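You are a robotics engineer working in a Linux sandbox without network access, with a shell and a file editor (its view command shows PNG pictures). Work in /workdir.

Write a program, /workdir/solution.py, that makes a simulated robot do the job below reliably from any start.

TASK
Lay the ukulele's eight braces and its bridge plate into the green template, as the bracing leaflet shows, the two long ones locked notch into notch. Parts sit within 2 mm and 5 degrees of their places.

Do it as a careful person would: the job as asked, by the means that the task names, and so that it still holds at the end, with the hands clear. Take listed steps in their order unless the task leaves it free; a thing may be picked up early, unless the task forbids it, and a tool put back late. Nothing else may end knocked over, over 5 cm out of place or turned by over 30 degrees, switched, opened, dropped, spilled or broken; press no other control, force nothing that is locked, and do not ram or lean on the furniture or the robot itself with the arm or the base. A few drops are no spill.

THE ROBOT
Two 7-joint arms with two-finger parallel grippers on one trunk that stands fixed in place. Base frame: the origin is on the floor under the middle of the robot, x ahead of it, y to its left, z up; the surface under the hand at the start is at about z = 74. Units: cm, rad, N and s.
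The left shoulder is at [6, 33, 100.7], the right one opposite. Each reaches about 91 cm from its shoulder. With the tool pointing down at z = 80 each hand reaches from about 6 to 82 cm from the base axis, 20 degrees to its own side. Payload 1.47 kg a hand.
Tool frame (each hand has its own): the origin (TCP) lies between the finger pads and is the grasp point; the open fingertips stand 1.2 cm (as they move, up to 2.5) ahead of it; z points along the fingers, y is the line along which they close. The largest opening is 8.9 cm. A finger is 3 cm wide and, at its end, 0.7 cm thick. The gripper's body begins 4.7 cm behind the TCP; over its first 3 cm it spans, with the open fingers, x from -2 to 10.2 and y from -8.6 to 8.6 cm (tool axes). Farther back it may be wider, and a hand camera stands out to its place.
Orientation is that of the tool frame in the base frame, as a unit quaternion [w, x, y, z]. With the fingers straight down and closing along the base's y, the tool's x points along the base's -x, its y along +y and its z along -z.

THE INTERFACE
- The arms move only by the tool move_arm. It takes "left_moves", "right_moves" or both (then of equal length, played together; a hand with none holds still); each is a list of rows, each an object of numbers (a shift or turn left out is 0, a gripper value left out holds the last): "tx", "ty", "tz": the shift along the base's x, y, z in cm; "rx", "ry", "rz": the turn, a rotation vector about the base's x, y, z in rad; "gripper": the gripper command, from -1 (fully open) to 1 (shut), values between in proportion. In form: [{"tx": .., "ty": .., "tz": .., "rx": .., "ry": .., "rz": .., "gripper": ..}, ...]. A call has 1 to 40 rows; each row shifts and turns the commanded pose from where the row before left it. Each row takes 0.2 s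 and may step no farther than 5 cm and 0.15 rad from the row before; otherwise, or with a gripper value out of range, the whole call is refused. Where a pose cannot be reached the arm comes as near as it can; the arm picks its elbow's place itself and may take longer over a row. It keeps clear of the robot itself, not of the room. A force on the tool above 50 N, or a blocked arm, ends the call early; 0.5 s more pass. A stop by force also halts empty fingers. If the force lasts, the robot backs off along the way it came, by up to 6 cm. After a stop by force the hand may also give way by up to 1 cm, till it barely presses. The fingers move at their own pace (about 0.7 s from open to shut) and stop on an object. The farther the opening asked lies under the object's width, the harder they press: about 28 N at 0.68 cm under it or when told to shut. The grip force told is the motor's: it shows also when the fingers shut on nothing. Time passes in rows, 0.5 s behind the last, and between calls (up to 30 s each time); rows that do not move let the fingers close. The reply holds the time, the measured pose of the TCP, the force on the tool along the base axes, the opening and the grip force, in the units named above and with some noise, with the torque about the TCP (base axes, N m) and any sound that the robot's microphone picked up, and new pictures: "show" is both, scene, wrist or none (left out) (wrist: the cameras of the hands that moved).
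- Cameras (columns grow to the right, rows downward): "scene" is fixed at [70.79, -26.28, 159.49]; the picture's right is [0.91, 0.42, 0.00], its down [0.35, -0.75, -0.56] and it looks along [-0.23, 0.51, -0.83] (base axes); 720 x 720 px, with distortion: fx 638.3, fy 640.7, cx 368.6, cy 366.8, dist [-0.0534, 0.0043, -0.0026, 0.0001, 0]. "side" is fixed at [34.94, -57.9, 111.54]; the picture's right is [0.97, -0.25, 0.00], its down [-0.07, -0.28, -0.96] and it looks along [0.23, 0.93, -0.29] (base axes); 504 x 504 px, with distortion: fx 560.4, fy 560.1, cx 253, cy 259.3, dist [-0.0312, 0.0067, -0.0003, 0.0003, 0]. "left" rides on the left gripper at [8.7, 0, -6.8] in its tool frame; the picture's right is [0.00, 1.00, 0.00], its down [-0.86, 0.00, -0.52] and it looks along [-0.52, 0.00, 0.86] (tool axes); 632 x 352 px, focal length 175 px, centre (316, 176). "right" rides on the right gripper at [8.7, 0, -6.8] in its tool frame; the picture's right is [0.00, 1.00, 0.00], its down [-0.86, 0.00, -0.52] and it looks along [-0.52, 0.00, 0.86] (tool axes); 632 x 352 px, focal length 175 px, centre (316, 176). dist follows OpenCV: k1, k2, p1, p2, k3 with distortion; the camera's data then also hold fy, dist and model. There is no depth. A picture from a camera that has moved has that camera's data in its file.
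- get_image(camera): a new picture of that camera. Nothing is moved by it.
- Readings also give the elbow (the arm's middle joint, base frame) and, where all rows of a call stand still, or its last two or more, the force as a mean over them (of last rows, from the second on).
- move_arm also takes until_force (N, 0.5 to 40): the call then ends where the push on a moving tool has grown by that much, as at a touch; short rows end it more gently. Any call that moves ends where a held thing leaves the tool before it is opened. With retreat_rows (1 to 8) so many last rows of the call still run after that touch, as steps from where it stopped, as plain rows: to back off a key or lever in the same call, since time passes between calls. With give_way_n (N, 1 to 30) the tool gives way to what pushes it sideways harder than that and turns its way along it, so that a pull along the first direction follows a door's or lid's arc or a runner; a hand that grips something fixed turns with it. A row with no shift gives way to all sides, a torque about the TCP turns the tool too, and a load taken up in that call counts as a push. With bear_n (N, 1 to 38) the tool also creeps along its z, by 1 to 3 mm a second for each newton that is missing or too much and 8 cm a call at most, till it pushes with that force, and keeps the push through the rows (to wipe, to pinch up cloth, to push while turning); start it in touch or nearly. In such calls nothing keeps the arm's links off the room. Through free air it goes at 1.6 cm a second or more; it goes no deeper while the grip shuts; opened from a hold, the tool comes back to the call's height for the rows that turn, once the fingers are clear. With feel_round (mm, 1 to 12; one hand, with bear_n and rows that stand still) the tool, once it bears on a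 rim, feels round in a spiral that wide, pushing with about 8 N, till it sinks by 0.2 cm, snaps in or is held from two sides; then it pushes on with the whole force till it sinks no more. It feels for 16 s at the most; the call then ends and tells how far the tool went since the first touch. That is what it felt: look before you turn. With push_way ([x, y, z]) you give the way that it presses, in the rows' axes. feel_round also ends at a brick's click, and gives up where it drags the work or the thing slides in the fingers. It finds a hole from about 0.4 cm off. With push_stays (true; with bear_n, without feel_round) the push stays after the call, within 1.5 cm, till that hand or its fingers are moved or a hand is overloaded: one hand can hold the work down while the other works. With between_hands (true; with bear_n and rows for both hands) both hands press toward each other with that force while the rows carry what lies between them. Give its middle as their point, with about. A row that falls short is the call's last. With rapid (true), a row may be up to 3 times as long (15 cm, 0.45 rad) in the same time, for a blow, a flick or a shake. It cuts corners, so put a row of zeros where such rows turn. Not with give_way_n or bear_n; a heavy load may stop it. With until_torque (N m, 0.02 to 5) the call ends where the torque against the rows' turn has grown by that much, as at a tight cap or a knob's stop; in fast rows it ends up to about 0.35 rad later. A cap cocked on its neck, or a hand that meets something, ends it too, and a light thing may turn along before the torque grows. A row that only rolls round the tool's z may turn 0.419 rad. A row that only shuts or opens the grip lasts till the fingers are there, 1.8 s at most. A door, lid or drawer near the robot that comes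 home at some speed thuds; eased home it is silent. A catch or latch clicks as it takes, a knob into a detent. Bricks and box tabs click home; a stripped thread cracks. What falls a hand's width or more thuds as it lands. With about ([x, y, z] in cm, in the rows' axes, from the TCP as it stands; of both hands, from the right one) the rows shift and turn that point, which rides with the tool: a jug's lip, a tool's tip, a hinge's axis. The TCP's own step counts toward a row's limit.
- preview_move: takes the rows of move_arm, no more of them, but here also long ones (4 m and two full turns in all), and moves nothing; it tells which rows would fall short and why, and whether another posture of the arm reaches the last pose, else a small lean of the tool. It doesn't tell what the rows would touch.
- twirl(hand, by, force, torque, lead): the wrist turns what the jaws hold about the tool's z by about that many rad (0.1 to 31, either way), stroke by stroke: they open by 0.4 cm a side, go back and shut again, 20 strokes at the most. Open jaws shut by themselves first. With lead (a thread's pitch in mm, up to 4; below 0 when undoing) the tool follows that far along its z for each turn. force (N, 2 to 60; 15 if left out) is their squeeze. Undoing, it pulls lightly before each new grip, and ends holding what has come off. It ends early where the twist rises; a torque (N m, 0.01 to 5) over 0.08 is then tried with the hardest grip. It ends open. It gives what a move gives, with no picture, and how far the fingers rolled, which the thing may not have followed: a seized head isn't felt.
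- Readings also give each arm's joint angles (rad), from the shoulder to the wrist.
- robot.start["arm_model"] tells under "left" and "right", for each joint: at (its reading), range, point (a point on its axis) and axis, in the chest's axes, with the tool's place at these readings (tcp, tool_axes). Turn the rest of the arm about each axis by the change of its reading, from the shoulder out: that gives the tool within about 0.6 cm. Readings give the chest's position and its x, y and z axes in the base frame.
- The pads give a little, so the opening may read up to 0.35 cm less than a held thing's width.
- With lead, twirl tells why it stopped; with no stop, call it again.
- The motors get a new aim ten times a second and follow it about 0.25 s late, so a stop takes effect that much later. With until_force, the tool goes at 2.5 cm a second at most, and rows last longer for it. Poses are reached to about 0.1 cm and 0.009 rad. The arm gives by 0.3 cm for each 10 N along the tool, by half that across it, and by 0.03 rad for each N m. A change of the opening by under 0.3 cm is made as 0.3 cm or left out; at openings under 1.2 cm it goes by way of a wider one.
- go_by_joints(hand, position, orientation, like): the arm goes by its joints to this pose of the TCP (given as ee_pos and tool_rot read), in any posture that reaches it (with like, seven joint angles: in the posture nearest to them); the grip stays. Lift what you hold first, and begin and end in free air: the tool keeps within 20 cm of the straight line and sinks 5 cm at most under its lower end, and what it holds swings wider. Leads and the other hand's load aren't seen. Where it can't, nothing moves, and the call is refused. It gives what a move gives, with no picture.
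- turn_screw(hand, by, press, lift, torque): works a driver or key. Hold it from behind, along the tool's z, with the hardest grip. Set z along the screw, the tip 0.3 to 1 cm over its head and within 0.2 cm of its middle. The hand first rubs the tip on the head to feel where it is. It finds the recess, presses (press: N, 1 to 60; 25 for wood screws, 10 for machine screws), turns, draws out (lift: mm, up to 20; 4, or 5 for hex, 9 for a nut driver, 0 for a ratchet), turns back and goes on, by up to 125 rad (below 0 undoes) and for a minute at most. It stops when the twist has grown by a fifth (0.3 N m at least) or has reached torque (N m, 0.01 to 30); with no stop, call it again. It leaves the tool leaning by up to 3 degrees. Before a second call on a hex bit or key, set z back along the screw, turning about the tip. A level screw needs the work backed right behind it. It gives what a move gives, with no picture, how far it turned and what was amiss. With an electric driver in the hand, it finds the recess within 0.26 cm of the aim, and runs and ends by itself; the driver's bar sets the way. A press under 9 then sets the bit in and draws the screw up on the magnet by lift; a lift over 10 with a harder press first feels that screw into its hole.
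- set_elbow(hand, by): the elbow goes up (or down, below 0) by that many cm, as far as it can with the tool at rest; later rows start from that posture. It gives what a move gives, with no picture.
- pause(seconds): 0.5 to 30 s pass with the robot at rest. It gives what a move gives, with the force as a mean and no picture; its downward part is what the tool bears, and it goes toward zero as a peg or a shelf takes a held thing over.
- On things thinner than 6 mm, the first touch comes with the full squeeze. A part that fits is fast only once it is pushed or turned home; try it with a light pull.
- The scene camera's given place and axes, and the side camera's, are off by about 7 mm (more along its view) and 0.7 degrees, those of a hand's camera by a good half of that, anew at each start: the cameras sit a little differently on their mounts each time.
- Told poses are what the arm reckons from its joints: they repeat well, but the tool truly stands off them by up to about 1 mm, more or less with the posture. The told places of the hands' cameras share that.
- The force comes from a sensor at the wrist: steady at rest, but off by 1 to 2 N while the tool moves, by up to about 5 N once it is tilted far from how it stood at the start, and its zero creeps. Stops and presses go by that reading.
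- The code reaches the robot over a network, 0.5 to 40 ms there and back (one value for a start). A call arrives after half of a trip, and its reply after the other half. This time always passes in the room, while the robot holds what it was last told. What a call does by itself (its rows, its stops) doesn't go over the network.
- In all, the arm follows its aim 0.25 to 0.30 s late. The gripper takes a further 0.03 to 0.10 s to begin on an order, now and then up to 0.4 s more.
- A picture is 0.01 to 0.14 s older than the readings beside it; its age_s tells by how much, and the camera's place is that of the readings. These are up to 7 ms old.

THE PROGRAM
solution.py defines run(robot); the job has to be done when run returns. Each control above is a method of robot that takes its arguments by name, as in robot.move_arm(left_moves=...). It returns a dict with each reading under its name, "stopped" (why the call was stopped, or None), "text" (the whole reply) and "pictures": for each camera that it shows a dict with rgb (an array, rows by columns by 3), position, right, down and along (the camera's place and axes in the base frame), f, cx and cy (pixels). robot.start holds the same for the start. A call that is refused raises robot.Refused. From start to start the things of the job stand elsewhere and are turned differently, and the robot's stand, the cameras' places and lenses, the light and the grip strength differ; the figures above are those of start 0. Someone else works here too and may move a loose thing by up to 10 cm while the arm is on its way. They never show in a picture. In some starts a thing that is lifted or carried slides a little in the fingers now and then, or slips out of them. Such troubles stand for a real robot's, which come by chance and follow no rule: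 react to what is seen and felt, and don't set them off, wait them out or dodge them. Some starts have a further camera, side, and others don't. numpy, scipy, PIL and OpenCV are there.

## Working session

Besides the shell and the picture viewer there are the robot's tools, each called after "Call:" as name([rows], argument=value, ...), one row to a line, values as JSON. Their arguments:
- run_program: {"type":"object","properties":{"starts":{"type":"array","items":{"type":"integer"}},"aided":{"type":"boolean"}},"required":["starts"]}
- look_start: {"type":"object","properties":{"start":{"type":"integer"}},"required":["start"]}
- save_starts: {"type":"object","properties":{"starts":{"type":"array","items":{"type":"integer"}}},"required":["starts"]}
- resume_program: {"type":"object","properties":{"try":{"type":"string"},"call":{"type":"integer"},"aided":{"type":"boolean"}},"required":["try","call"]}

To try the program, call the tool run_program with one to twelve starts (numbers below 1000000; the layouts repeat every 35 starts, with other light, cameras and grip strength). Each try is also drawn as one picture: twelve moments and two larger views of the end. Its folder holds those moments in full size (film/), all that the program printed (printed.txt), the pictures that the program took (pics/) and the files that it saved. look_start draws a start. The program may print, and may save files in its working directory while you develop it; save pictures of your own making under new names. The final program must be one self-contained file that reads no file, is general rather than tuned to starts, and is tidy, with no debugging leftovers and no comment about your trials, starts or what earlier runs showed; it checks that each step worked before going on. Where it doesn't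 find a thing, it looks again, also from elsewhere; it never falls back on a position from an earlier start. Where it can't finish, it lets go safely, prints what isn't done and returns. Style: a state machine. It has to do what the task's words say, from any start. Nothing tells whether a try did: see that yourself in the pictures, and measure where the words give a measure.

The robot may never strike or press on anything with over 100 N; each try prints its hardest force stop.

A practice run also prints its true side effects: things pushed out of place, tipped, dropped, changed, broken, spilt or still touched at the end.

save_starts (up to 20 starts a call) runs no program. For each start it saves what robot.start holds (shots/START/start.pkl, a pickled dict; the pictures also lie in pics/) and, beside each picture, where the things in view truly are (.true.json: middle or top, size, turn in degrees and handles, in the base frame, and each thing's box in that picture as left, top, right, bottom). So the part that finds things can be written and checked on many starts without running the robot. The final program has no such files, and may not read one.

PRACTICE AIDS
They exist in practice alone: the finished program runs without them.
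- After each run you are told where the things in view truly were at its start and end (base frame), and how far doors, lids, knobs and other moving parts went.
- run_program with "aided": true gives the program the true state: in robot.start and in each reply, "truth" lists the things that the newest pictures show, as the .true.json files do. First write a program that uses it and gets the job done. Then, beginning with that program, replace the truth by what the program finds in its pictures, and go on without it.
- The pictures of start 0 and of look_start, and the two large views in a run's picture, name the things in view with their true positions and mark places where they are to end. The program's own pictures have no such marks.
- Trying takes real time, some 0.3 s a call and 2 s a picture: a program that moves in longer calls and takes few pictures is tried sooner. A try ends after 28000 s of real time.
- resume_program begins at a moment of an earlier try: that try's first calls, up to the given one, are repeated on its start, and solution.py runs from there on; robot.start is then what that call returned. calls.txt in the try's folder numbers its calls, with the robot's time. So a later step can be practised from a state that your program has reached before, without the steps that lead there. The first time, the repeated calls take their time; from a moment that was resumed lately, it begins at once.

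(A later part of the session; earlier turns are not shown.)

```bash
cd /workdir && cat src/d_view.py src/f_room.py src/dev_log.py
```

```text
# ---------------------------------------------------------------- pictures

def sample(image, pixels):
    pixels = np.asarray(pixels, np.float32)
    return cv2.remap(image, pixels[..., 0], pixels[..., 1], cv2.INTER_LINEAR, borderMode=cv2.BORDER_CONSTANT)


class View:
    """A picture of a hand's camera, with the pose that it was taken from."""

    def __init__(self, arm):
        picture = arm.reply["pictures"][arm.hand]
        self.arm = arm
        self.raw = np.asarray(picture["rgb"])
        self.f = picture["f"]
        self.centre = np.array([picture["cx"], picture["cy"]]) - 0.5
        u, _, vt = np.linalg.svd(np.stack([picture["right"], picture["down"], picture["along"]], 1))
        self.told = Frame(np.array(picture["position"], float), u @ vt)
        self.tool = arm.frame
        self.clear = self.past_fingers(arm.opening)

    @property
    def camera(self):
        return self.told.nudged(self.arm.camera_error)

    @property
    def rgb(self):
        gains = self.arm.white_balance
        return np.minimum(self.raw.astype(np.float32) * gains, 255 * gains.min())

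    def project(self, points, camera=None):
        q = (camera or self.camera).into(points)
        return self.f * q[..., :2] / np.maximum(q[..., 2:], 0.05) + self.centre

    def past_fingers(self, opening):
        """1 where the hand itself is not in the way."""
        clear = np.ones(self.raw.shape[:2], np.uint8)
        tip, half = tip_ahead(opening), opening / 2
        pieces = ([(1.6, half, tip), (1.6, half + 0.8, tip), (1.7, half, tip - 4.5), (1.7, half + 1.0, tip - 4.5)],
                  [(1.7, half, tip - 1.1), (1.7, half + 1.5, tip - 1.1), (2.1, half, tip - 4.5), (2.1, half + 2, tip - 4.2)],
                  [(2.1, half + 2.0, tip - 3.6), (2.1, half, tip - 3.6), (2.1, 0.5, -4.7), (2.1, 5.6 + 0.4 * half, -4.7)])
        for side in (-1, 1):
            for piece in pieces:
                points = np.array([(x * sign, y * side, z) for x, y, z in piece for sign in (-1, 1)])
                hull = cv2.convexHull(self.project(self.tool.out(points)).round().astype(np.int32))
                cv2.fillConvexPoly(clear, hull, 0)
        clear[305:] = 0
        clear[[0, -1]] = clear[:, [0, -1]] = 0
        return cv2.erode(clear, np.ones((5, 5), np.uint8)).astype(np.float32)

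    def covered(self, points):
        """1 where the convex body with these corners covers the picture."""
        q = self.camera.into(points)
        near, far = q[q[:, 2] < 1.0], q[q[:, 2] >= 1.0]
        cuts = [a + (far - a) * ((1.0 - a[2]) / (far[:, 2:] - a[2])) for a in near]
        mask = np.zeros(self.clear.shape, np.uint8)
        if len(far):
            pixels = self.project(self.camera.out(np.vstack([far, *cuts])))
            cv2.fillConvexPoly(mask, cv2.convexHull(pixels.round().astype(np.int32)), 1)
        return mask

    def without(self, parts):
        """The same view, less what these parts hide."""
        view = copy(self)
        for part in parts:
            view.clear = view.clear * (1 - cv2.dilate(self.covered(part.points()), np.ones((7, 7), np.uint8)))
        return view

    def sees(self, pixels):
        return sample(self.clear, pixels) > 0.99


class Plan:
    """A grid on a level plane, onto which views are laid."""

    def __init__(self, x0, x1, y0, y1, z, cell):
        self.corner, self.cell = np.array([x0, y0]), cell
        self.points = flat(np.stack(np.meshgrid(np.arange(x0, x1, cell), np.arange(y0, y1, cell)), -1), z)

    def place(self, pixels):
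        return self.corner + np.asarray(pixels) * self.cell

    def paint(self, views):
        """Colours from the nearest view that sees each cell, and where any does."""
        colours = np.zeros(self.points.shape, np.float32)
        nearest = np.full(self.points.shape[:2], np.inf)
        for view in views:
            pixels = view.project(self.points)
            way = self.points - view.camera.origin
            cost = np.linalg.norm(way, axis=-1) + np.linalg.norm(way[..., :2], axis=-1)
            better = view.sees(pixels) & (cost < nearest)
            colours[better] = sample(view.rgb, pixels)[better]
            nearest[better] = cost[better]
        return colours, np.isfinite(nearest)


def hues(rgb):
    """Red over green and green over blue, as logarithms: both 0 on the grey table."""
    r, g, b = np.moveaxis(np.log(rgb + 6.0), -1, 0)
    return r - g, g - b


def edge_steps(image, pixels, normals, reach):
    """Where along each normal the image falls most steeply, and by how much."""
    t = np.arange(-reach - 1, reach + 1.01, 0.25)
    along = normals[:, ::-1] * [-1, 1]
    lines = pixels[:, None] + t[None, :, None] * normals[:, None]
    profile = sum(sample(image, lines + s * along[:, None]) for s in (-0.7, 0, 0.7)) / 3
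    fall, t = profile[:, :-4] - profile[:, 4:], t[2:-2]
    best = np.argmax(fall[:, 2:-2], 1) + 2
    steepest = fall[np.arange(len(pixels)), best]
    weight = np.clip(fall - 0.4 * steepest[:, None], 0, None) * (np.abs(t - t[best][:, None]) <= 1.5)
    return (weight * t).sum(1) / (weight.sum(1) + 1e-9), steepest


def picture_normals(view, points, normals, tangents):
    """Pixels of edge points, the edges' normals in the picture, and pixels per cm along these."""
    pixels = view.project(points)
    along = view.project(points + 0.01 * tangents) - pixels
    across = (view.project(points + 0.01 * normals) - pixels) / 0.01
    n = along[:, ::-1] * [1, -1] / (np.linalg.norm(along, axis=1)[:, None] + 1e-12)
    scale = np.sum(n * across, 1)
    return pixels, n * np.where(scale < 0, -1, 1)[:, None], np.abs(scale)


def solve(residuals, x, spread, tolerance, rounds=3):
    """Robust least squares, with each unknown held near 0 by its spread."""
    for _ in range(rounds):
        r = residuals(x)
        jacobian = np.stack([(residuals(x + 1e-5 * e) - r) / 1e-5 for e in np.eye(len(x))], 1)
        weight = 1 / (tolerance ** 2 + r ** 2)
        x = x - np.linalg.solve(jacobian.T @ (jacobian * weight[:, None]) + np.diag(spread ** -2.0),
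                                jacobian.T @ (weight * r) + x / spread ** 2)
    return x


# ---------------------------------------------------------------- finding the template

def find_template(view, z, yaws=rad(np.arange(-180, 180, 2.0))):
    """Rough pose of the template, by the pattern of its slots; None if it is not in the view."""
    plan = Plan(20, 100, -30, 70, z, 0.25)
    colours, seen = plan.paint([view])
    green = (np.clip(-hues(colours)[0], -0.4, 0.7) * seen).astype(np.float32)
    best = (0.15, None)
    for yaw in yaws:
        slots = np.zeros((145, 145), np.uint8)
        for slot in SLOTS:
            corners = slot.corners() @ about_z(yaw)[:2, :2].T / plan.cell + 72
            cv2.fillConvexPoly(slots, (corners * 16).round().astype(np.int32), 1, shift=4)
        around = cv2.dilate(slots, np.ones((5, 5), np.uint8)) - slots
        pattern = (around / around.sum() - slots / slots.sum()).astype(np.float32)
        _, score, _, where = cv2.minMaxLoc(cv2.matchTemplate(green, pattern, cv2.TM_CCORR))
        if score > best[0]:
            best = (score, Frame.level(plan.place(np.add(where, 72)), z, yaw))
    return best[1]


def slot_edges(view, template, slots, reach):
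    """The edges of the slots' pale floors in a view: template points, pixels found, normals."""
    points, normals, spans = [], [], []
    for slot in slots:
        corners = slot.corners()
        p, n = rim(corners, 0.2, 0.15)
        alone = np.all([outside(other.corners(), p) > 0.45 for other in SLOTS if other is not slot], 0)
        points.append(p[alone])
        normals.append(n[alone])
        spans.append(np.ptp(corners @ n[alone].T, axis=0))
    p, n, span = flat(np.vstack(points)), flat(np.vstack(normals)), np.concatenate(spans)
    way = p - template.into(view.camera.origin)
    slope = np.sum(way * n, 1) / -way[:, 2]
    p[slope > 0, 2] = -0.33                      # on a far side the floor ends at the wall's foot
    pixels, m, scale = picture_normals(view, template.out(p), n @ template.axes.T, np.cross(UP, n) @ template.axes.T)
    offset, step = edge_steps(view.rgb[..., 0], pixels, m, reach)
    found = view.sees(pixels[None])[0] & (step > 8) & ((span - 0.33 * np.abs(slope)) * scale > 2.5)
    found &= np.linalg.norm(way[:, :2], axis=1) < -1.6 * way[:, 2]
    return p[found], (pixels + offset[:, None] * m)[found], m[found]


def fit_template(view, template, slots, spread, reaches):
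    """The template as it appears in one view, and the edge points that agree with it."""
    x = np.zeros(7)
    for reach in reaches:
        p, q, m = slot_edges(view, template.nudged(x[:6]), slots, reach)

        def residuals(x):
            return np.sum((view.project(template.nudged(x[:6]).out(p)) - q) * m, 1) + x[6]

        x = solve(residuals, x, np.r_[spread, 0.3], reach / 4)
    good = np.abs(residuals(x)) < 0.7
    return template.nudged(x[:6]), (p[good], q[good], m[good])


def calibrate(views, template, spread):
    """Fits one camera's mounting and the template's pose to the views; None if they disagree."""
    arm, edges = views[0].arm, []
    for view in views:
        rough = find_template(view, template.origin[2], template.yaw + rad(np.arange(-4, 4.1)))
        if rough is not None:
            found = fit_template(view, rough, SLOTS, [0.3, 0.3, 0.5, 0.02, 0.02, 0.02], (3, 3, 2, 2, 1.5))[1]
            if len(found[0]) > 150:
                edges.append((view, *found))
    if 2 * len(edges) < len(views):
        return None

    def residuals(x):
        frame = template.nudged(x[6:12])
        return np.concatenate([np.sum((view.project(frame.out(p), view.told.nudged(x[:6])) - q) * m, 1)
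                               for view, p, q, m in edges]) + x[12]

    x = np.zeros(13)
    for tolerance in (5.0, 1.0):
        x = solve(residuals, x, np.r_[[0.5] * 3, [0.012] * 3, spread, 0.3], tolerance)
    if np.median(np.abs(residuals(x))) > 0.7:
        return None
    arm.camera_error = x[:6]
    return template.nudged(x[6:12])


# ---------------------------------------------------------------- the room

LEAFLET = (12.4, 21.0, 26.5)   # how far its top leans back, half its width, its height


def find_leaflet(views, template, z):
    """The middle of the leaflet's foot, by the contrast along its white border; None if unseen."""
    back, half, height = LEAFLET
    rise = np.array([back, 0.0, height]) / np.hypot(back, height)
    border = [(np.array([0.0, y, 0.0]), rise, np.array([-1.0, 0, 0])) for y in np.linspace(1 - half, half - 1, 8)]
    for side, s in product((np.array([0.0, -1, 0]), np.array([0.0, 1, 0])), np.linspace(0.7, 12.0, 8)):
        border.append((s * rise + half * side, -side, side))
    whites = [np.log(view.rgb.min(-1) + 6) for view in views]
    colourful = [np.log(view.rgb.max(-1) + 6) - white for view, white in zip(views, whites)]

    def search(feet, yaws, gap):
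        marks = np.vstack([[p + gap * inward, p + gap * outward, p + 1.2 * outward] for p, inward, outward in border])
        places, best = feet.points.reshape(-1, 1, 3), (0.05, None)
        for yaw in yaws:
            total = weight = 0.0
            for view, white, colour in zip(views, whites, colourful):
                pixels = view.project(places + marks @ about_z(yaw).T)
                shape = (len(places), len(border), 3)
                seen = view.sees(pixels).reshape(shape).all(-1)
                grey = sample(colour, pixels).reshape(shape).max(-1) < 0.2
                values = sample(white, pixels).reshape(shape)
                total = total + np.clip(values[..., 0] - values[..., 1:].max(-1), -0.3, 0.3) * seen * grey
                weight = weight + seen
            foot, right, left = (total / np.maximum(weight, 1)).reshape(-1, 3, 8).mean(2).T
            score = (foot + right + left + np.minimum(right, left)) / 4
            if score.max() > best[0]:
                best = (score.max(), Frame(places[score.argmax(), 0], about_z(yaw)))
        return best[1]

    x, y, _ = template.origin
    rough = search(Plan(x + 12, x + 22, y - 20, y + 15, z, 0.4), rad(np.arange(-4, 4.1, 2)), 0.5)
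    if rough is None:
        return None
    x, y, _ = rough.origin
    return search(Plan(x - 1, x + 1, y - 1, y + 1, z, 0.1), rough.yaw + rad(np.arange(-2, 2.1, 0.5)), 0.2) or rough


def find_wall(view, template, z):
    """The y at which the grey table ends at the wall; None if the view does not show it."""
    x, y, _ = template.origin
    plan = Plan(x - 25, x + 25, y + 20, y + 50, z, 0.25)
    colours, seen = plan.paint([view])
    rows = np.flatnonzero(seen.mean(1) > 0.7)
    warm = np.array([np.percentile(sum(hues(colours[row][seen[row]])), 20) for row in rows])
    steps = [np.median(warm[i:i + 12]) + warm[i] - np.median(warm[i - 12:i]) - warm[i - 1]
             for i in range(12, len(warm) - 5)]
    if not steps or max(steps) < 0.1:
        return None
    return float(plan.place([0, rows[12 + int(np.argmax(steps))]])[1])


@dataclass
class Room:
    """The fixed things round the job."""
    template: Frame
    wall: float                # y of the table's edge at the wall on the left
    leaflet: Frame
    shunned: tuple = ()        # grasps that did not work
    sunk: float = 0.0          # how far fingertips that feel their way may be planned below the board's top

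    @property
    def table(self):
        return self.template.origin[2] - TEMPLATE_OVER_TABLE

    def table_mask(self, view, and_board=False):
        """1 where a view shows the table, and not the hand, the leaflet, the walls or the board."""
        u0, u1, v0, v1, radius = BOARD
        ring = np.array([unit(a) for a in rad(np.arange(0, 360, 15) + 0.01)])
        ring = ring * (radius + 0.1) + np.where(ring > 0, [u1 - radius, v1 - radius], [u0 + radius, v0 + radius])
        board = np.vstack([flat(ring, z - TEMPLATE_OVER_TABLE) for z in (0.0, BOARD_OVER_TABLE)])
        back, half, height = LEAFLET
        leaflet = np.array([(x, y, z) for x, z in ((-0.3, 0), (back, height + 0.5), (back + 8, 0))
                            for y in (-half - 0.4, half + 0.4)])
        table = np.array([(x, y, self.table) for x in (22.0, 96.0) for y in (self.wall - 90, self.wall - 0.2)])
        hidden = view.covered(self.leaflet.out(leaflet))
        if not and_board:
            hidden |= view.covered(self.template.out(board))
        return view.clear * view.covered(table) * (1 - hidden)

    def floor_under(self, points):
        """The least height at which anything can lie at these places."""
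        u, v, _ = self.template.into(points).T
        edge = np.interp(np.abs(np.arctan2(u, v)), rad(np.arange(0, 181, 10)), TEMPLATE_EDGE)
        on_board = outside_board(self.template, points) < -0.3
        return self.table + np.where(np.hypot(u, v) < edge - 0.3, TEMPLATE_OVER_TABLE - SLOT_DEPTH, BOARD_OVER_TABLE * on_board)

    def clearance(self, points, things):
        """The least distance of the points from the board, the wall, the leaflet and the things."""
        beside, over = outside_board(self.template, points), points[..., 2] - self.table + self.sunk
        x, y, z = np.moveaxis(self.leaflet.into(points), -1, 0)
        back, half, height = LEAFLET
        face = (z * back - x * height) / np.hypot(back, height)
        gaps = [np.maximum(beside, over - BOARD_OVER_TABLE),
                np.maximum(beside + 0.6, over - TEMPLATE_OVER_TABLE),
                self.wall + 0.35 - points[..., 1],
                np.maximum(np.maximum(face, np.abs(y) - half), z - height) - 0.4]
        return float(min(gap.min() for gap in gaps + [thing.distance(points) for thing in things]))




# ---- development only
import pickle as _pk, time as _time, io as _io, builtins as _bi
_out = _io.StringIO()
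def print(*a, **k):
    _bi.print(*a, **k, file=_out)
    if a and str(a[0]).startswith('Not done'): _bi.print(*a)
_FIX = [LOWER, UPPER, NECK, TRANSVERSE, PLATE, LONG_TONE, SHORT_TONE, FINGER, REST] + list(SLOTS)
_FIX += [postures(k)[min(1, len(postures(k)) - 1)] for k in _FIX[:8]] + [postures(k)[-1] for k in _FIX[:8]]
def _dump(job):
    class P(_pk.Pickler):
        def persistent_id(s, o):
            if o is job.robot: return 'robot'
            if isinstance(o, dict) and 'pictures' in o: return 'reply'
            if isinstance(o, (Kind, Slot)): return next(i for i, f in enumerate(_FIX) if f is o)
            if isinstance(o, type) and o.__name__ in globals() and o.__module__ == __name__: return 'c' + o.__name__
    b = _io.BytesIO(); P(b).dump(job.__dict__); return b.getvalue()
def _undump(data, robot):
    class U(_pk.Unpickler):
        def persistent_load(s, i):
            return robot if i == 'robot' else robot.start if i == 'reply' else _FIX[i] if isinstance(i, int) else globals()[i[1:]]
    return U(_io.BytesIO(data)).load()
class _Proxy:
    def __init__(s, r):
        s.r = r; s.start = r.start; s.Refused = r.Refused; s.log = [('start', {}, dict(r.start), '')]; s.tag = ''; s.job = None; s.snap = {}; s.states = []
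    def __getattr__(s, n):
        f = getattr(s.r, n)
        def g(**k):
            t0 = _time.time()
            try:
                o = f(**k); o['real'] = _time.time() - t0
            except s.Refused as e:
                print('REFUSED', s.tag, n, str(e)[:150]); raise
            s.log.append((n, k, dict(o), s.tag)); s.snap[len(s.log) - 1] = _snap(s.job)
            if o.get('stopped') and (('until_force' not in k and 'bear_n' not in k) or 'left the tool' in o['stopped']): print('STOP', len(s.log) - 1, s.tag, o['stopped'][:110])
            return o
        return g
def _fr(f): return None if f is None else (f.origin.copy(), f.axes.copy())
def _pt(p): return None if p is None else (p.kind.name + (' inverted' if p.kind.inverted else ' lying' * bool(p.kind.toppled)), _fr(p.frame))
def _snap(j):
    return dict(cam={a.hand: (a.camera_error, a.white_balance) for a in (j.left, j.right)}, template=_fr(j.template),
                room=j.room and (j.room.wall, _fr(j.room.leaflet)), part=_pt(j.part), held=_pt(j.arm.held),
                seat=_fr(j.seat if j.slot else None), rest=_pt(j.rest), slot=SLOTS.index(j.slot) if j.slot else None,
                loose=[_pt(p) for p in j.loose], laid={SLOTS.index(k): _pt(p) for k, p in j.laid.items()})
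_RESUME = None
_init = Job.__init__
def _init2(self, robot):
    robot.job = self; _init(self, robot)
    if _RESUME:
        import base64
        name, data = _RESUME; d = _undump(base64.b64decode(data), robot); self.__dict__.update(d)
        self.left.read(robot.start); self.right.read(robot.start); self.get_ready = getattr(self, name)
Job.__init__ = _init2
def _cmp(what, job, frame):
    k = job.part.kind; c = frame.out(UP * k.height / 2); T = [t for t in job.arm.reply.get('truth', []) if t['name'] == k.name]
    if T:
        t = min(T, key=lambda t: np.linalg.norm(c - t['centre']))
        print(what, k.name[:8], *['%.1f' % v for v in (t['centre'] - c) @ frame.axes], 'yaw%.0f' % np.degrees(wrap(rad(t['yaw']) - frame.yaw, np.pi / 2)), 'tilt', t['tilt'], end='; ' if what == 'SEEN' else '\n')
_QUIET = 'get_ready locate_template take_stock measure_room measure_template measure_right_camera next_slot find_part find_notch choose_grasp approach take align insert lock lay_plate release press inspect finish'.split()
def _tagged(name, f):
    def g(self, *a, **kw):
        self.robot.tag = name
        self.robot.states.append((len(self.robot.log) - 1, name, _dump(self)))
        if name not in _QUIET: print('\n>', len(self.robot.log) - 1, name, self.part and self.part.kind.name[:10], end=' ')
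        r = f(self, *a, **kw)
        if name == 'align' and r != self.set_aside and 0: _cmp('HELD', self, self.arm.frame.then(self.arm.held.frame))
        if name == 'approach' and r in (self.take, self.drag): _cmp('SEEN', self, self.part.frame)
        if name == 'examine':
            for t in self.arm.reply.get('truth', []):
                if t['name'] == self.slot.kind.name: print('TRUE', t['centre'], t['yaw'], t['tilt'], end=' ')
            for q in self.loose:
                if by_outline(q.kind) is by_outline(self.slot.kind): print('FOUND', 'stray' * q.stray, 'inverted' if q.kind.inverted else 'lying' * bool(q.kind.toppled), q.middle.round(1), round(np.degrees(q.frame.yaw)), round(np.degrees(np.arccos(min(1, q.frame.axes[2, 2])))), round(q.certainty(1), 2), end=' ')
            print()
        return r
    return g
for _n in _QUIET + 'search examine missed drag dropped set_aside hand_over withdraw'.split():
    setattr(Job, _n, _tagged(_n, getattr(Job, _n)))
_run = run
def run(robot):
    p = _Proxy(robot)
    try:
        _run(p)
    finally:
        open('dev.txt', 'w').write(_out.getvalue())
        _pk.dump(p.log, open('log.pkl', 'wb')); _pk.dump(p.snap, open('snap.pkl', 'wb')); _pk.dump(p.states, open('states.pkl', 'wb'))
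```

```bash
cd /workdir && cat src/e_parts.py
```

```text
# ---------------------------------------------------------------- finding the parts

@lru_cache(None)
def edges_of(kind):
    """Points on a part's edges: places, tangents, and the normals of the two faces that meet there."""
    if kind.short_side or kind is REST:
        shape, depths, axes = kind.corners(), (0.0, kind.height), np.eye(3)
    else:
        s = kind.length / 2 - kind.scallop * np.linspace(0, 1, 4)
        s = np.r_[s, -s[::-1]]
        shape = np.vstack([[[s[-1], 0], [s[0], 0]], np.stack([s, kind.standing.top(s)], 1)])
        depths, axes = (-kind.width / 2, kind.width / 2), np.eye(3)[[0, 2, 1]]
        if kind.inverted:
            shape = [0.0, kind.height] - shape
        elif kind.toppled:
            shape, depths, axes = shape - [0.0, kind.width / 2], (0.0, kind.height), np.eye(3)
    p, n = rim(shape, 0.22, 0.1)
    pieces = [(flat(p, depth), np.cross(UP, flat(n)), flat(n), np.tile(UP * side, (len(p), 1)))
              for depth, side in zip(depths, (-1, 1))]
    sides = flat(np.roll(shape, -1, axis=0) - shape)
    normals = np.cross(sides, UP) / np.linalg.norm(sides, axis=1)[:, None]
    for share in np.linspace(0.25, 0.75, 6):
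        pieces.append((flat(shape, depths[0] + share * (depths[1] - depths[0])), np.tile(UP, (len(shape), 1)),
                       normals, np.roll(normals, 1, axis=0)))
    return tuple(np.vstack(column) @ axes for column in zip(*pieces))


@dataclass(eq=False)
class Part:
    """A thing as seen. Its frame has the origin in the middle of the underside and x along it."""
    kind: Kind
    frame: Frame
    score: float = 0.0         # the share of its outline that the picture bears out
    ends: tuple = (None, None)  # the same for each end, where in view
    notch_known: bool = False
    stray: bool = False        # fallen where it may not lie flat on the table

    def certainty(self, ends_needed):
        ends = sorted((end for end in self.ends if end is not None), reverse=True)
        ends += [0.0] * (ends_needed - len(ends))
        return self.score * (0.5 + 0.5 * min(ends, default=1.0))

    @property
    def middle(self):
        return self.frame.out(UP * self.kind.height / 2)

    def points(self):
        return self.frame.out(edges_of(self.kind)[0])

    def highest_foot(self):
        return self.frame.out(flat(self.kind.corners()))[:, 2].max()

    def distance(self, points):
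        """How far points are from the part; below 0 within it."""
        x, y, z = np.moveaxis(self.frame.into(points), -1, 0)
        if self.kind is REST:
            beside = np.maximum(np.abs(np.abs(x) - 2.0) - 0.7, np.abs(y) - REST.width / 2)
        else:
            beside = outside(self.kind.corners(), np.stack([x, y], -1))
        return np.maximum(beside, np.maximum(z - self.kind.top(x), -z))

    def half_turned(self):
        return replace(self, frame=self.frame.half_turned())


def tint(view, kind):
    """High on the part, 0 on the table and below 0 on the template, in light and in shade."""
    r, g, b = np.moveaxis(view.rgb, -1, 0)
    return (1.5 * (r - 1.6 * g + 0.6 * b) if kind is PLATE else r - b) / (r + b + 25)


def outline(view, part, top_face):
    """The part's outline in a view, or that of its top face: its own points, their pixels and outward normals."""
    p, tangents, n1, n2 = edges_of(part.kind)
    way = part.frame.into(view.camera.origin) - p
    way /= np.linalg.norm(way, axis=1)[:, None]
    facing1, facing2 = np.sum(way * n1, 1) > 0, np.sum(way * n2, 1) > 0
    keep = outer = facing1 != facing2
    away = n1 + n2
    if top_face:
        up1, up2 = n1 @ part.frame.axes[2] > 0.6, n2 @ part.frame.axes[2] > 0.6
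        keep = (up1 != up2) & np.where(up1, facing1, facing2)
        away = np.where(outer[:, None], away, np.where(up1[:, None], n2, n1))
    keep = keep & (np.abs(np.sum(way * tangents, 1)) < 0.93) & (np.sum(n1 * n2, 1) < 0.7)
    turned = part.frame.axes.T
    pixels, m, _ = picture_normals(view, part.frame.out(p[keep]), away[keep] @ turned, tangents[keep] @ turned)
    return p[keep], pixels, m


def fit_outline(views, masks, part, spread, reaches, by_colour):
    """Moves a part's model onto its coloured outline, or onto the rim of its bright top face or dark body."""
    colours, dark = [tint(view, part.kind) for view in views], part.kind is PLATE
    bleed = 0.7 if by_colour else 0.0            # pixels by which colour runs over an edge
    x = np.zeros(7)
    for reach in reaches:
        guess, edges = replace(part, frame=part.frame.nudged(x[:6])), []
        for view, colour, mask in zip(views, colours, masks):
            p, pixels, m = outline(view, guess, not (by_colour or dark))
            if not len(p):
                continue
            image = colour if by_colour else -view.rgb[..., 1] if dark else view.rgb[..., 0]
            offset, step = edge_steps(image, pixels + bleed * m, m, reach)
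            found = pixels + (offset[:, None] + bleed) * m
            within, beyond = (sample(image, (found + d * m)[None])[0] for d in (-1.5, 2.0))
            if by_colour:
                plain = (step > 0.02) & (within > 0.06) & (beyond < 0.6 * within)
            else:
                plain = within - beyond > 0.15 * np.maximum(np.abs(within), np.abs(beyond))
                inward = np.array([1.5, 2.5, 3.5] if dark else [1.5])[:, None, None]
                plain &= sample(colour, found - inward * m).mean(0) > 0.02
            seen = view.sees(pixels[None])[0] & (sample(mask, (pixels + 1.5 * m)[None])[0] > 0.99)
            edges.append((view, p[seen], found[seen], m[seen], plain[seen]))
        if sum(len(edge[1]) for edge in edges) < 10:
            return replace(part, score=0.0)
        plain = np.concatenate([edge[4] for edge in edges])

        def residuals(x):
            frame = part.frame.nudged(x[:6])
            return plain * (bleed + x[6] + np.concatenate([np.sum((view.project(frame.out(p)) - q) * m, 1)
                                                           for view, p, q, m, _ in edges]))

        x = solve(residuals, x, np.r_[spread, 0.15], reach / 3)
    along = np.concatenate([edge[1][:, 0] for edge in edges]) / (part.kind.length / 2)
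    tip = 0.7 if part.kind is PLATE else 0.995
    agrees = plain & (np.abs(residuals(x)) < np.where(np.abs(along) > tip, 2.0, 1.1))
    ends = [float(agrees[where].mean()) if where.sum() > 1 else None for where in (along > tip, along < -tip)]
    score = agrees.mean() * min(1.0, 1.8 - abs(x[6]))
    return replace(part, frame=part.frame.nudged(x[:6]), score=float(score), ends=tuple(ends))


def fit_part(views, part, spread, reaches, masks=None):
    """The better of the fits by brightness and by colour. spread is in the part's own axes."""
    masks = masks or [view.clear for view in views]
    fit = fit_outline(views, masks, part, spread, reaches, False)
    if fit.certainty(0) > 0.8:
        return fit
    return max(fit, fit_outline(views, masks, part, spread, reaches, True), key=lambda one: one.certainty(0))


ON_A_LEVEL = np.array([0.5, 0.5, 1e-4, 1e-5, 1e-5, 0.1])
ANY_WAY = np.array([0.5, 0.5, 0.6, 0.1, 0.12, 0.1])


def rosewood(red, yellow):
    return (red > 0.15) & (yellow < 0.72 * red)


def blobs(view, mask, z):
    """Wood-coloured patches within the mask: (reddish, middle, yaw, length) of each."""
    x, y, height = view.camera.origin - z * UP
    plan = Plan(x - 1.4 * height, x + 1.4 * height, y - 1.4 * height, y + 1.4 * height, z, 0.125)
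    pixels = view.project(plan.points)
    seen = sample(mask, pixels) > 0.99
    colours = cv2.GaussianBlur(sample(view.rgb, pixels), (0, 0), 1.0)
    red, yellow = hues(colours)
    bright = cv2.morphologyEx(np.log(colours[..., 0] + 6), cv2.MORPH_TOPHAT, np.ones((17, 17), np.uint8))
    plate = seen & rosewood(red, yellow)
    plate = cv2.morphologyEx(plate.astype(np.uint8), cv2.MORPH_OPEN, np.ones((4, 4), np.uint8))
    wood = ((yellow > 0.18) & (red + yellow > 0.3)) | ((bright > 0.25) & (yellow > 0.06))
    wood &= seen & (yellow < 0.9) & (cv2.dilate(plate, np.ones((19, 19), np.uint8)) == 0)
    tops = cv2.morphologyEx((wood & (bright > 0.25)).astype(np.uint8), cv2.MORPH_CLOSE, np.ones((3, 3), np.uint8))
    for reddish, patches in ((True, plate), (False, wood.astype(np.uint8)), (False, tops)):
        for contour in cv2.findContours(patches, cv2.RETR_EXTERNAL, cv2.CHAIN_APPROX_NONE)[0]:
            middle, size, angle = cv2.minAreaRect(contour)
            yaw = rad(angle) + (np.pi / 2 if size[1] > size[0] else 0)
            if cv2.contourArea(contour) * plan.cell ** 2 > 0.8:
                yield reddish, plan.place(middle), yaw, max(size) * plan.cell


def notch_side(view, part, notch):
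    """Evidence, in a view from the side, for a notch toward the part's -x (above 0) or +x (below 0)."""
    line, image = np.array([0.0, 0.0, part.kind.height]), np.log(view.rgb[..., 0] + 6)
    if notch == "under":
        side = np.sign(part.frame.into(view.camera.origin)[1])
        line, image = np.array([0.0, side * part.kind.width / 2, 0.4]), 5 * tint(view, part.kind)
    along = np.arange(-1.2, 1.21, 0.1)
    pixels = view.project(part.frame.out(line + np.add.outer([NOTCH_AT, -NOTCH_AT], along)[..., None] * [1, 0, 0]))
    if not view.sees(pixels).all():
        return 0.0
    values = sample(image, pixels)
    beside = np.minimum(values[:, along < -0.65].mean(1), values[:, along > 0.65].mean(1))
    dips = beside - np.sort(values[:, np.abs(along) < 0.45])[:, :4].mean(1)
    return float(max(dips[0], 0) - max(dips[1], 0))


def overlap(a, b):
    """Whether two parts, seen from above, claim the same ground."""
    def spine(part):
        return part.frame.out(np.linspace(-0.45, 0.45, 40)[:, None] * [part.kind.length, 0, 0])
    gap = min(outside(one.kind.corners(), one.frame.into(spine(other))).min() for one, other in ((a, b), (b, a)))
    return gap < 0.1 or np.linalg.norm((a.middle - b.middle)[:2]) < 1.1


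def rest_under(view, plate):
    """Whether the pale bars of the rest stick out from under the plate."""
    bars = np.array([(x, y, 0.0) for x in np.linspace(-3.2, 3.2, 33) for y in (-1.65, 1.65)])
    yellow = hues(sample(view.rgb, view.project(plate.frame.out(bars))[None])[0])[1]
    return (yellow > 0.17).mean() > 0.15


def ways_round(kind):
    """The yaws at which a part's outline differs."""
    return (0.0, np.pi) if kind.short_side or (kind.toppled and not kind.inverted) else (0.0,)


def find_parts(views, room, kinds):
    """The parts that lie flat on the table, as far as the views show them."""
    found = []
    for view in views:
        mask, here = room.table_mask(view), []
        for reddish, middle, yaw, length in blobs(view, mask, room.table + 0.6):
            if any(part.certainty(2) > 0.85 and part.distance(at(middle, room.table + 0.2)) < 1.0 for part in here):
                continue
            for kind in kinds:
                if reddish != (kind is PLATE) or not -1.0 - 1.5 * reddish < length - kind.length < 1.6:
                    continue
                for z, way in product((0.0, REST.height)[:1 + reddish], ways_round(kind)):
                    guess = Part(kind, Frame.level(middle, room.table + z, yaw + way))
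                    part = fit_part([view], guess, ON_A_LEVEL, (5, 3, 2), [mask])
                    if not reddish or rest_under(view, part) == (z > 0):
                        here.append(part)
        found += [(part.certainty(2) - 0.01 * np.linalg.norm((part.middle - view.camera.origin)[:2]), part)
                  for part in here if part.certainty(2) > (0.5 if part.kind is PLATE else 0.72)]
    parts = []
    for _, part in sorted(found, key=lambda entry: -entry[0]):
        if not any(overlap(part, other) for other in parts):
            parts.append(part)
    return parts


def true_posture(views, room, part):
    """The part in the posture that the views, taken one by one, bear out best; None if they bear out none."""
    rivals = []
    for posture in postures(part.kind.standing):
        for way in ways_round(posture):
            guess = Part(posture, part.frame.nudged([0, 0, 0, 0, 0, way]))
            fits = [fit_part([view], guess, ON_A_LEVEL, (5, 3, 2), [room.table_mask(view)]) for view in views]
            rivals.append((np.mean([fit.certainty(1) for fit in fits]), max(fits, key=lambda fit: fit.certainty(2))))
    print("POSTURES", *["%.2f" % r[0] for r in rivals], end=" ")  # dev
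    score, best = max(rivals, key=lambda rival: rival[0])
    return best if score > 0.45 else None


def without_marks(view, template, slots):
    """The same view, less these pale slots and the pale band round the template."""
    marks = np.zeros(view.clear.shape, np.uint8)
    for slot in slots:
        marks |= view.covered(template.out(np.vstack([flat(slot.corners(), z) for z in (0.0, -SLOT_DEPTH)])))
    radii = np.r_[TEMPLATE_EDGE, TEMPLATE_EDGE[-2::-1]]
    edge = radii[:, None] * unit(rad(np.arange(90, 451, 10))).T
    for a, b in zip(edge, edge[1:]):
        out = (b - a)[::-1] * [1, -1] / np.linalg.norm(b - a)
        marks |= view.covered(template.out(flat(np.array([a - 0.1 * out, b - 0.1 * out, a + 0.7 * out, b + 0.7 * out]), -0.3)))
    view = copy(view)
    view.clear = view.clear * (1 - cv2.dilate(marks, np.ones((4, 4), np.uint8)))
    return view


def unexplained(view, room, kind, things, slots=SLOTS):
    """The same view, less all that is known to be there and could be taken for such a part."""
    view = view.without(things)
    view.clear = room.table_mask(view, and_board=True)
    return view if kind is PLATE else without_marks(view, room.template, slots)


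def likely_places(views, kind, place, reach, heights):
    """Scores and level frames on a part's top at which the views agree on a strip of its colour."""
    x, y, cell = *place[:2], 0.15
    size, found = int(kind.length / cell / 2) + 12, []
    for z in heights:
        plan, votes = Plan(x - reach, x + reach, y - reach, y + reach, z, cell), 0.0
        for view in views:
            pixels = view.project(plan.points)
            colours = cv2.GaussianBlur(sample(view.rgb, pixels), (0, 0), 0.7)
            red, yellow = hues(colours)
            bright = cv2.morphologyEx(np.log(colours[..., 1] + 6), cv2.MORPH_TOPHAT, np.ones((23, 23), np.uint8))
            fits = rosewood(red, yellow) if kind is PLATE else (bright > 0.18) & (yellow > 0.12)
            votes = votes + view.sees(pixels) * (fits - 0.3)
        votes = np.pad(votes / len(views), size).astype(np.float32)
        for yaw in np.arange(0, np.pi, 0.5 / kind.length):
            pattern = np.zeros((2 * size + 1, 2 * size + 1), np.float32)
            for length, value in ((kind.length + 3, -0.5), (kind.length, 1.0)):
                corners = replace(kind, length=length, short_side=0.0).corners() @ about_z(yaw)[:2, :2].T / cell + size
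                cv2.fillConvexPoly(pattern, (corners * 16).round().astype(np.int32), value, shift=4)
            _, score, _, where = cv2.minMaxLoc(cv2.matchTemplate(votes, pattern / np.float32((pattern > 0).sum()), cv2.TM_CCORR))
            found.append((score, Frame.level(plan.place(where), z, yaw)))
    best = []
    for score, frame in sorted(found, key=lambda entry: -entry[0]):
        if score > 0.1 and all(np.linalg.norm(frame.origin - other.origin) > 0.5
                               or abs(wrap(frame.yaw - other.yaw, np.pi)) > 0.3 for _, other in best):
            best.append((score, frame))
    return best[:4]


def stray_fits(views, room, kind, place, heights):
    """Free fits of a part, in all its postures, to the likely places; less those that would lie within the board."""
    for _, top in likely_places(views, kind, place, 9.0 + kind.length / 2, heights):
        for posture in postures(kind):
            for way in ways_round(posture):
                guess = Part(posture, top.nudged([0, 0, -posture.height, 0, 0, way]))
                fit = fit_part(views, guess, ANY_WAY, (8, 5, 3, 2, 2))
                points = fit.points()
                if fit.certainty(1) > 0.45 and np.percentile(room.floor_under(points) - points[:, 2], 75) < 0.35:
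                    yield fit


def find_stray(views, room, kind, place, things):
    """A part near that place, also where it lies at a slant, on the board or on other parts; None if unseen."""
    masked = [unexplained(view, room, kind, things) for view in views]
    fits = list(stray_fits(masked, room, kind, place, room.table + np.arange(0.6, 4.5, 0.6)))
    if not any(fit.certainty(1) > 0.75 for fit in fits):         # it may lie along a slot
        unmasked = [unexplained(view, room, kind, things, ()) for view in views]
        fits += stray_fits(unmasked, room, kind, place, room.template.origin[2] + np.array([0.5, 0.85, 1.2]))
    best = max(fits, key=lambda part: part.certainty(1), default=None)
    if best and best.highest_foot() < room.table + 0.5:
        level = true_posture(views, room, replace(best, frame=Frame.level(best.frame.origin, room.table, best.frame.yaw)))
        if level and level.score > best.score - 0.1:
            return level
    return best and replace(best, stray=True)


def level_or_propped(views, room, part, things):
    """The part as it was seen or, if the views together show it propped up on something, as they show it."""
    masked = [unexplained(view, room, part.kind, things) for view in views]
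    fit = fit_part(masked, part, ANY_WAY, (8, 5, 3, 2, 2))
    print("PROP %.2f %.2f" % (fit.highest_foot() - part.highest_foot(), fit.certainty(1)), end=" ")  # dev
    propped = len(views) > 1 and fit.certainty(1) > 0.5 and fit.highest_foot() > part.highest_foot() + 0.5
    return replace(fit, stray=True) if propped else part


def lies_so(views, part, things):
    """Whether the views bear out a part's place among the things."""
    masks = [view.without([thing for thing in things if thing is not part]).clear for view in views]
    fit = fit_part(views, part, np.array([0.3, 0.3, 0.1, 0.01, 0.01, 0.03]), (4, 2, 2), masks)
    off = part.frame.relative(fit.frame)
    print("INSPECT", part.kind.name[:5], round(fit.score, 2), off.origin.round(2), round(np.degrees(off.yaw), 1))  # dev
    return fit.score > (0.45 if part.kind is PLATE else 0.75) and np.abs(off.origin[:2]).max() < 0.3
```

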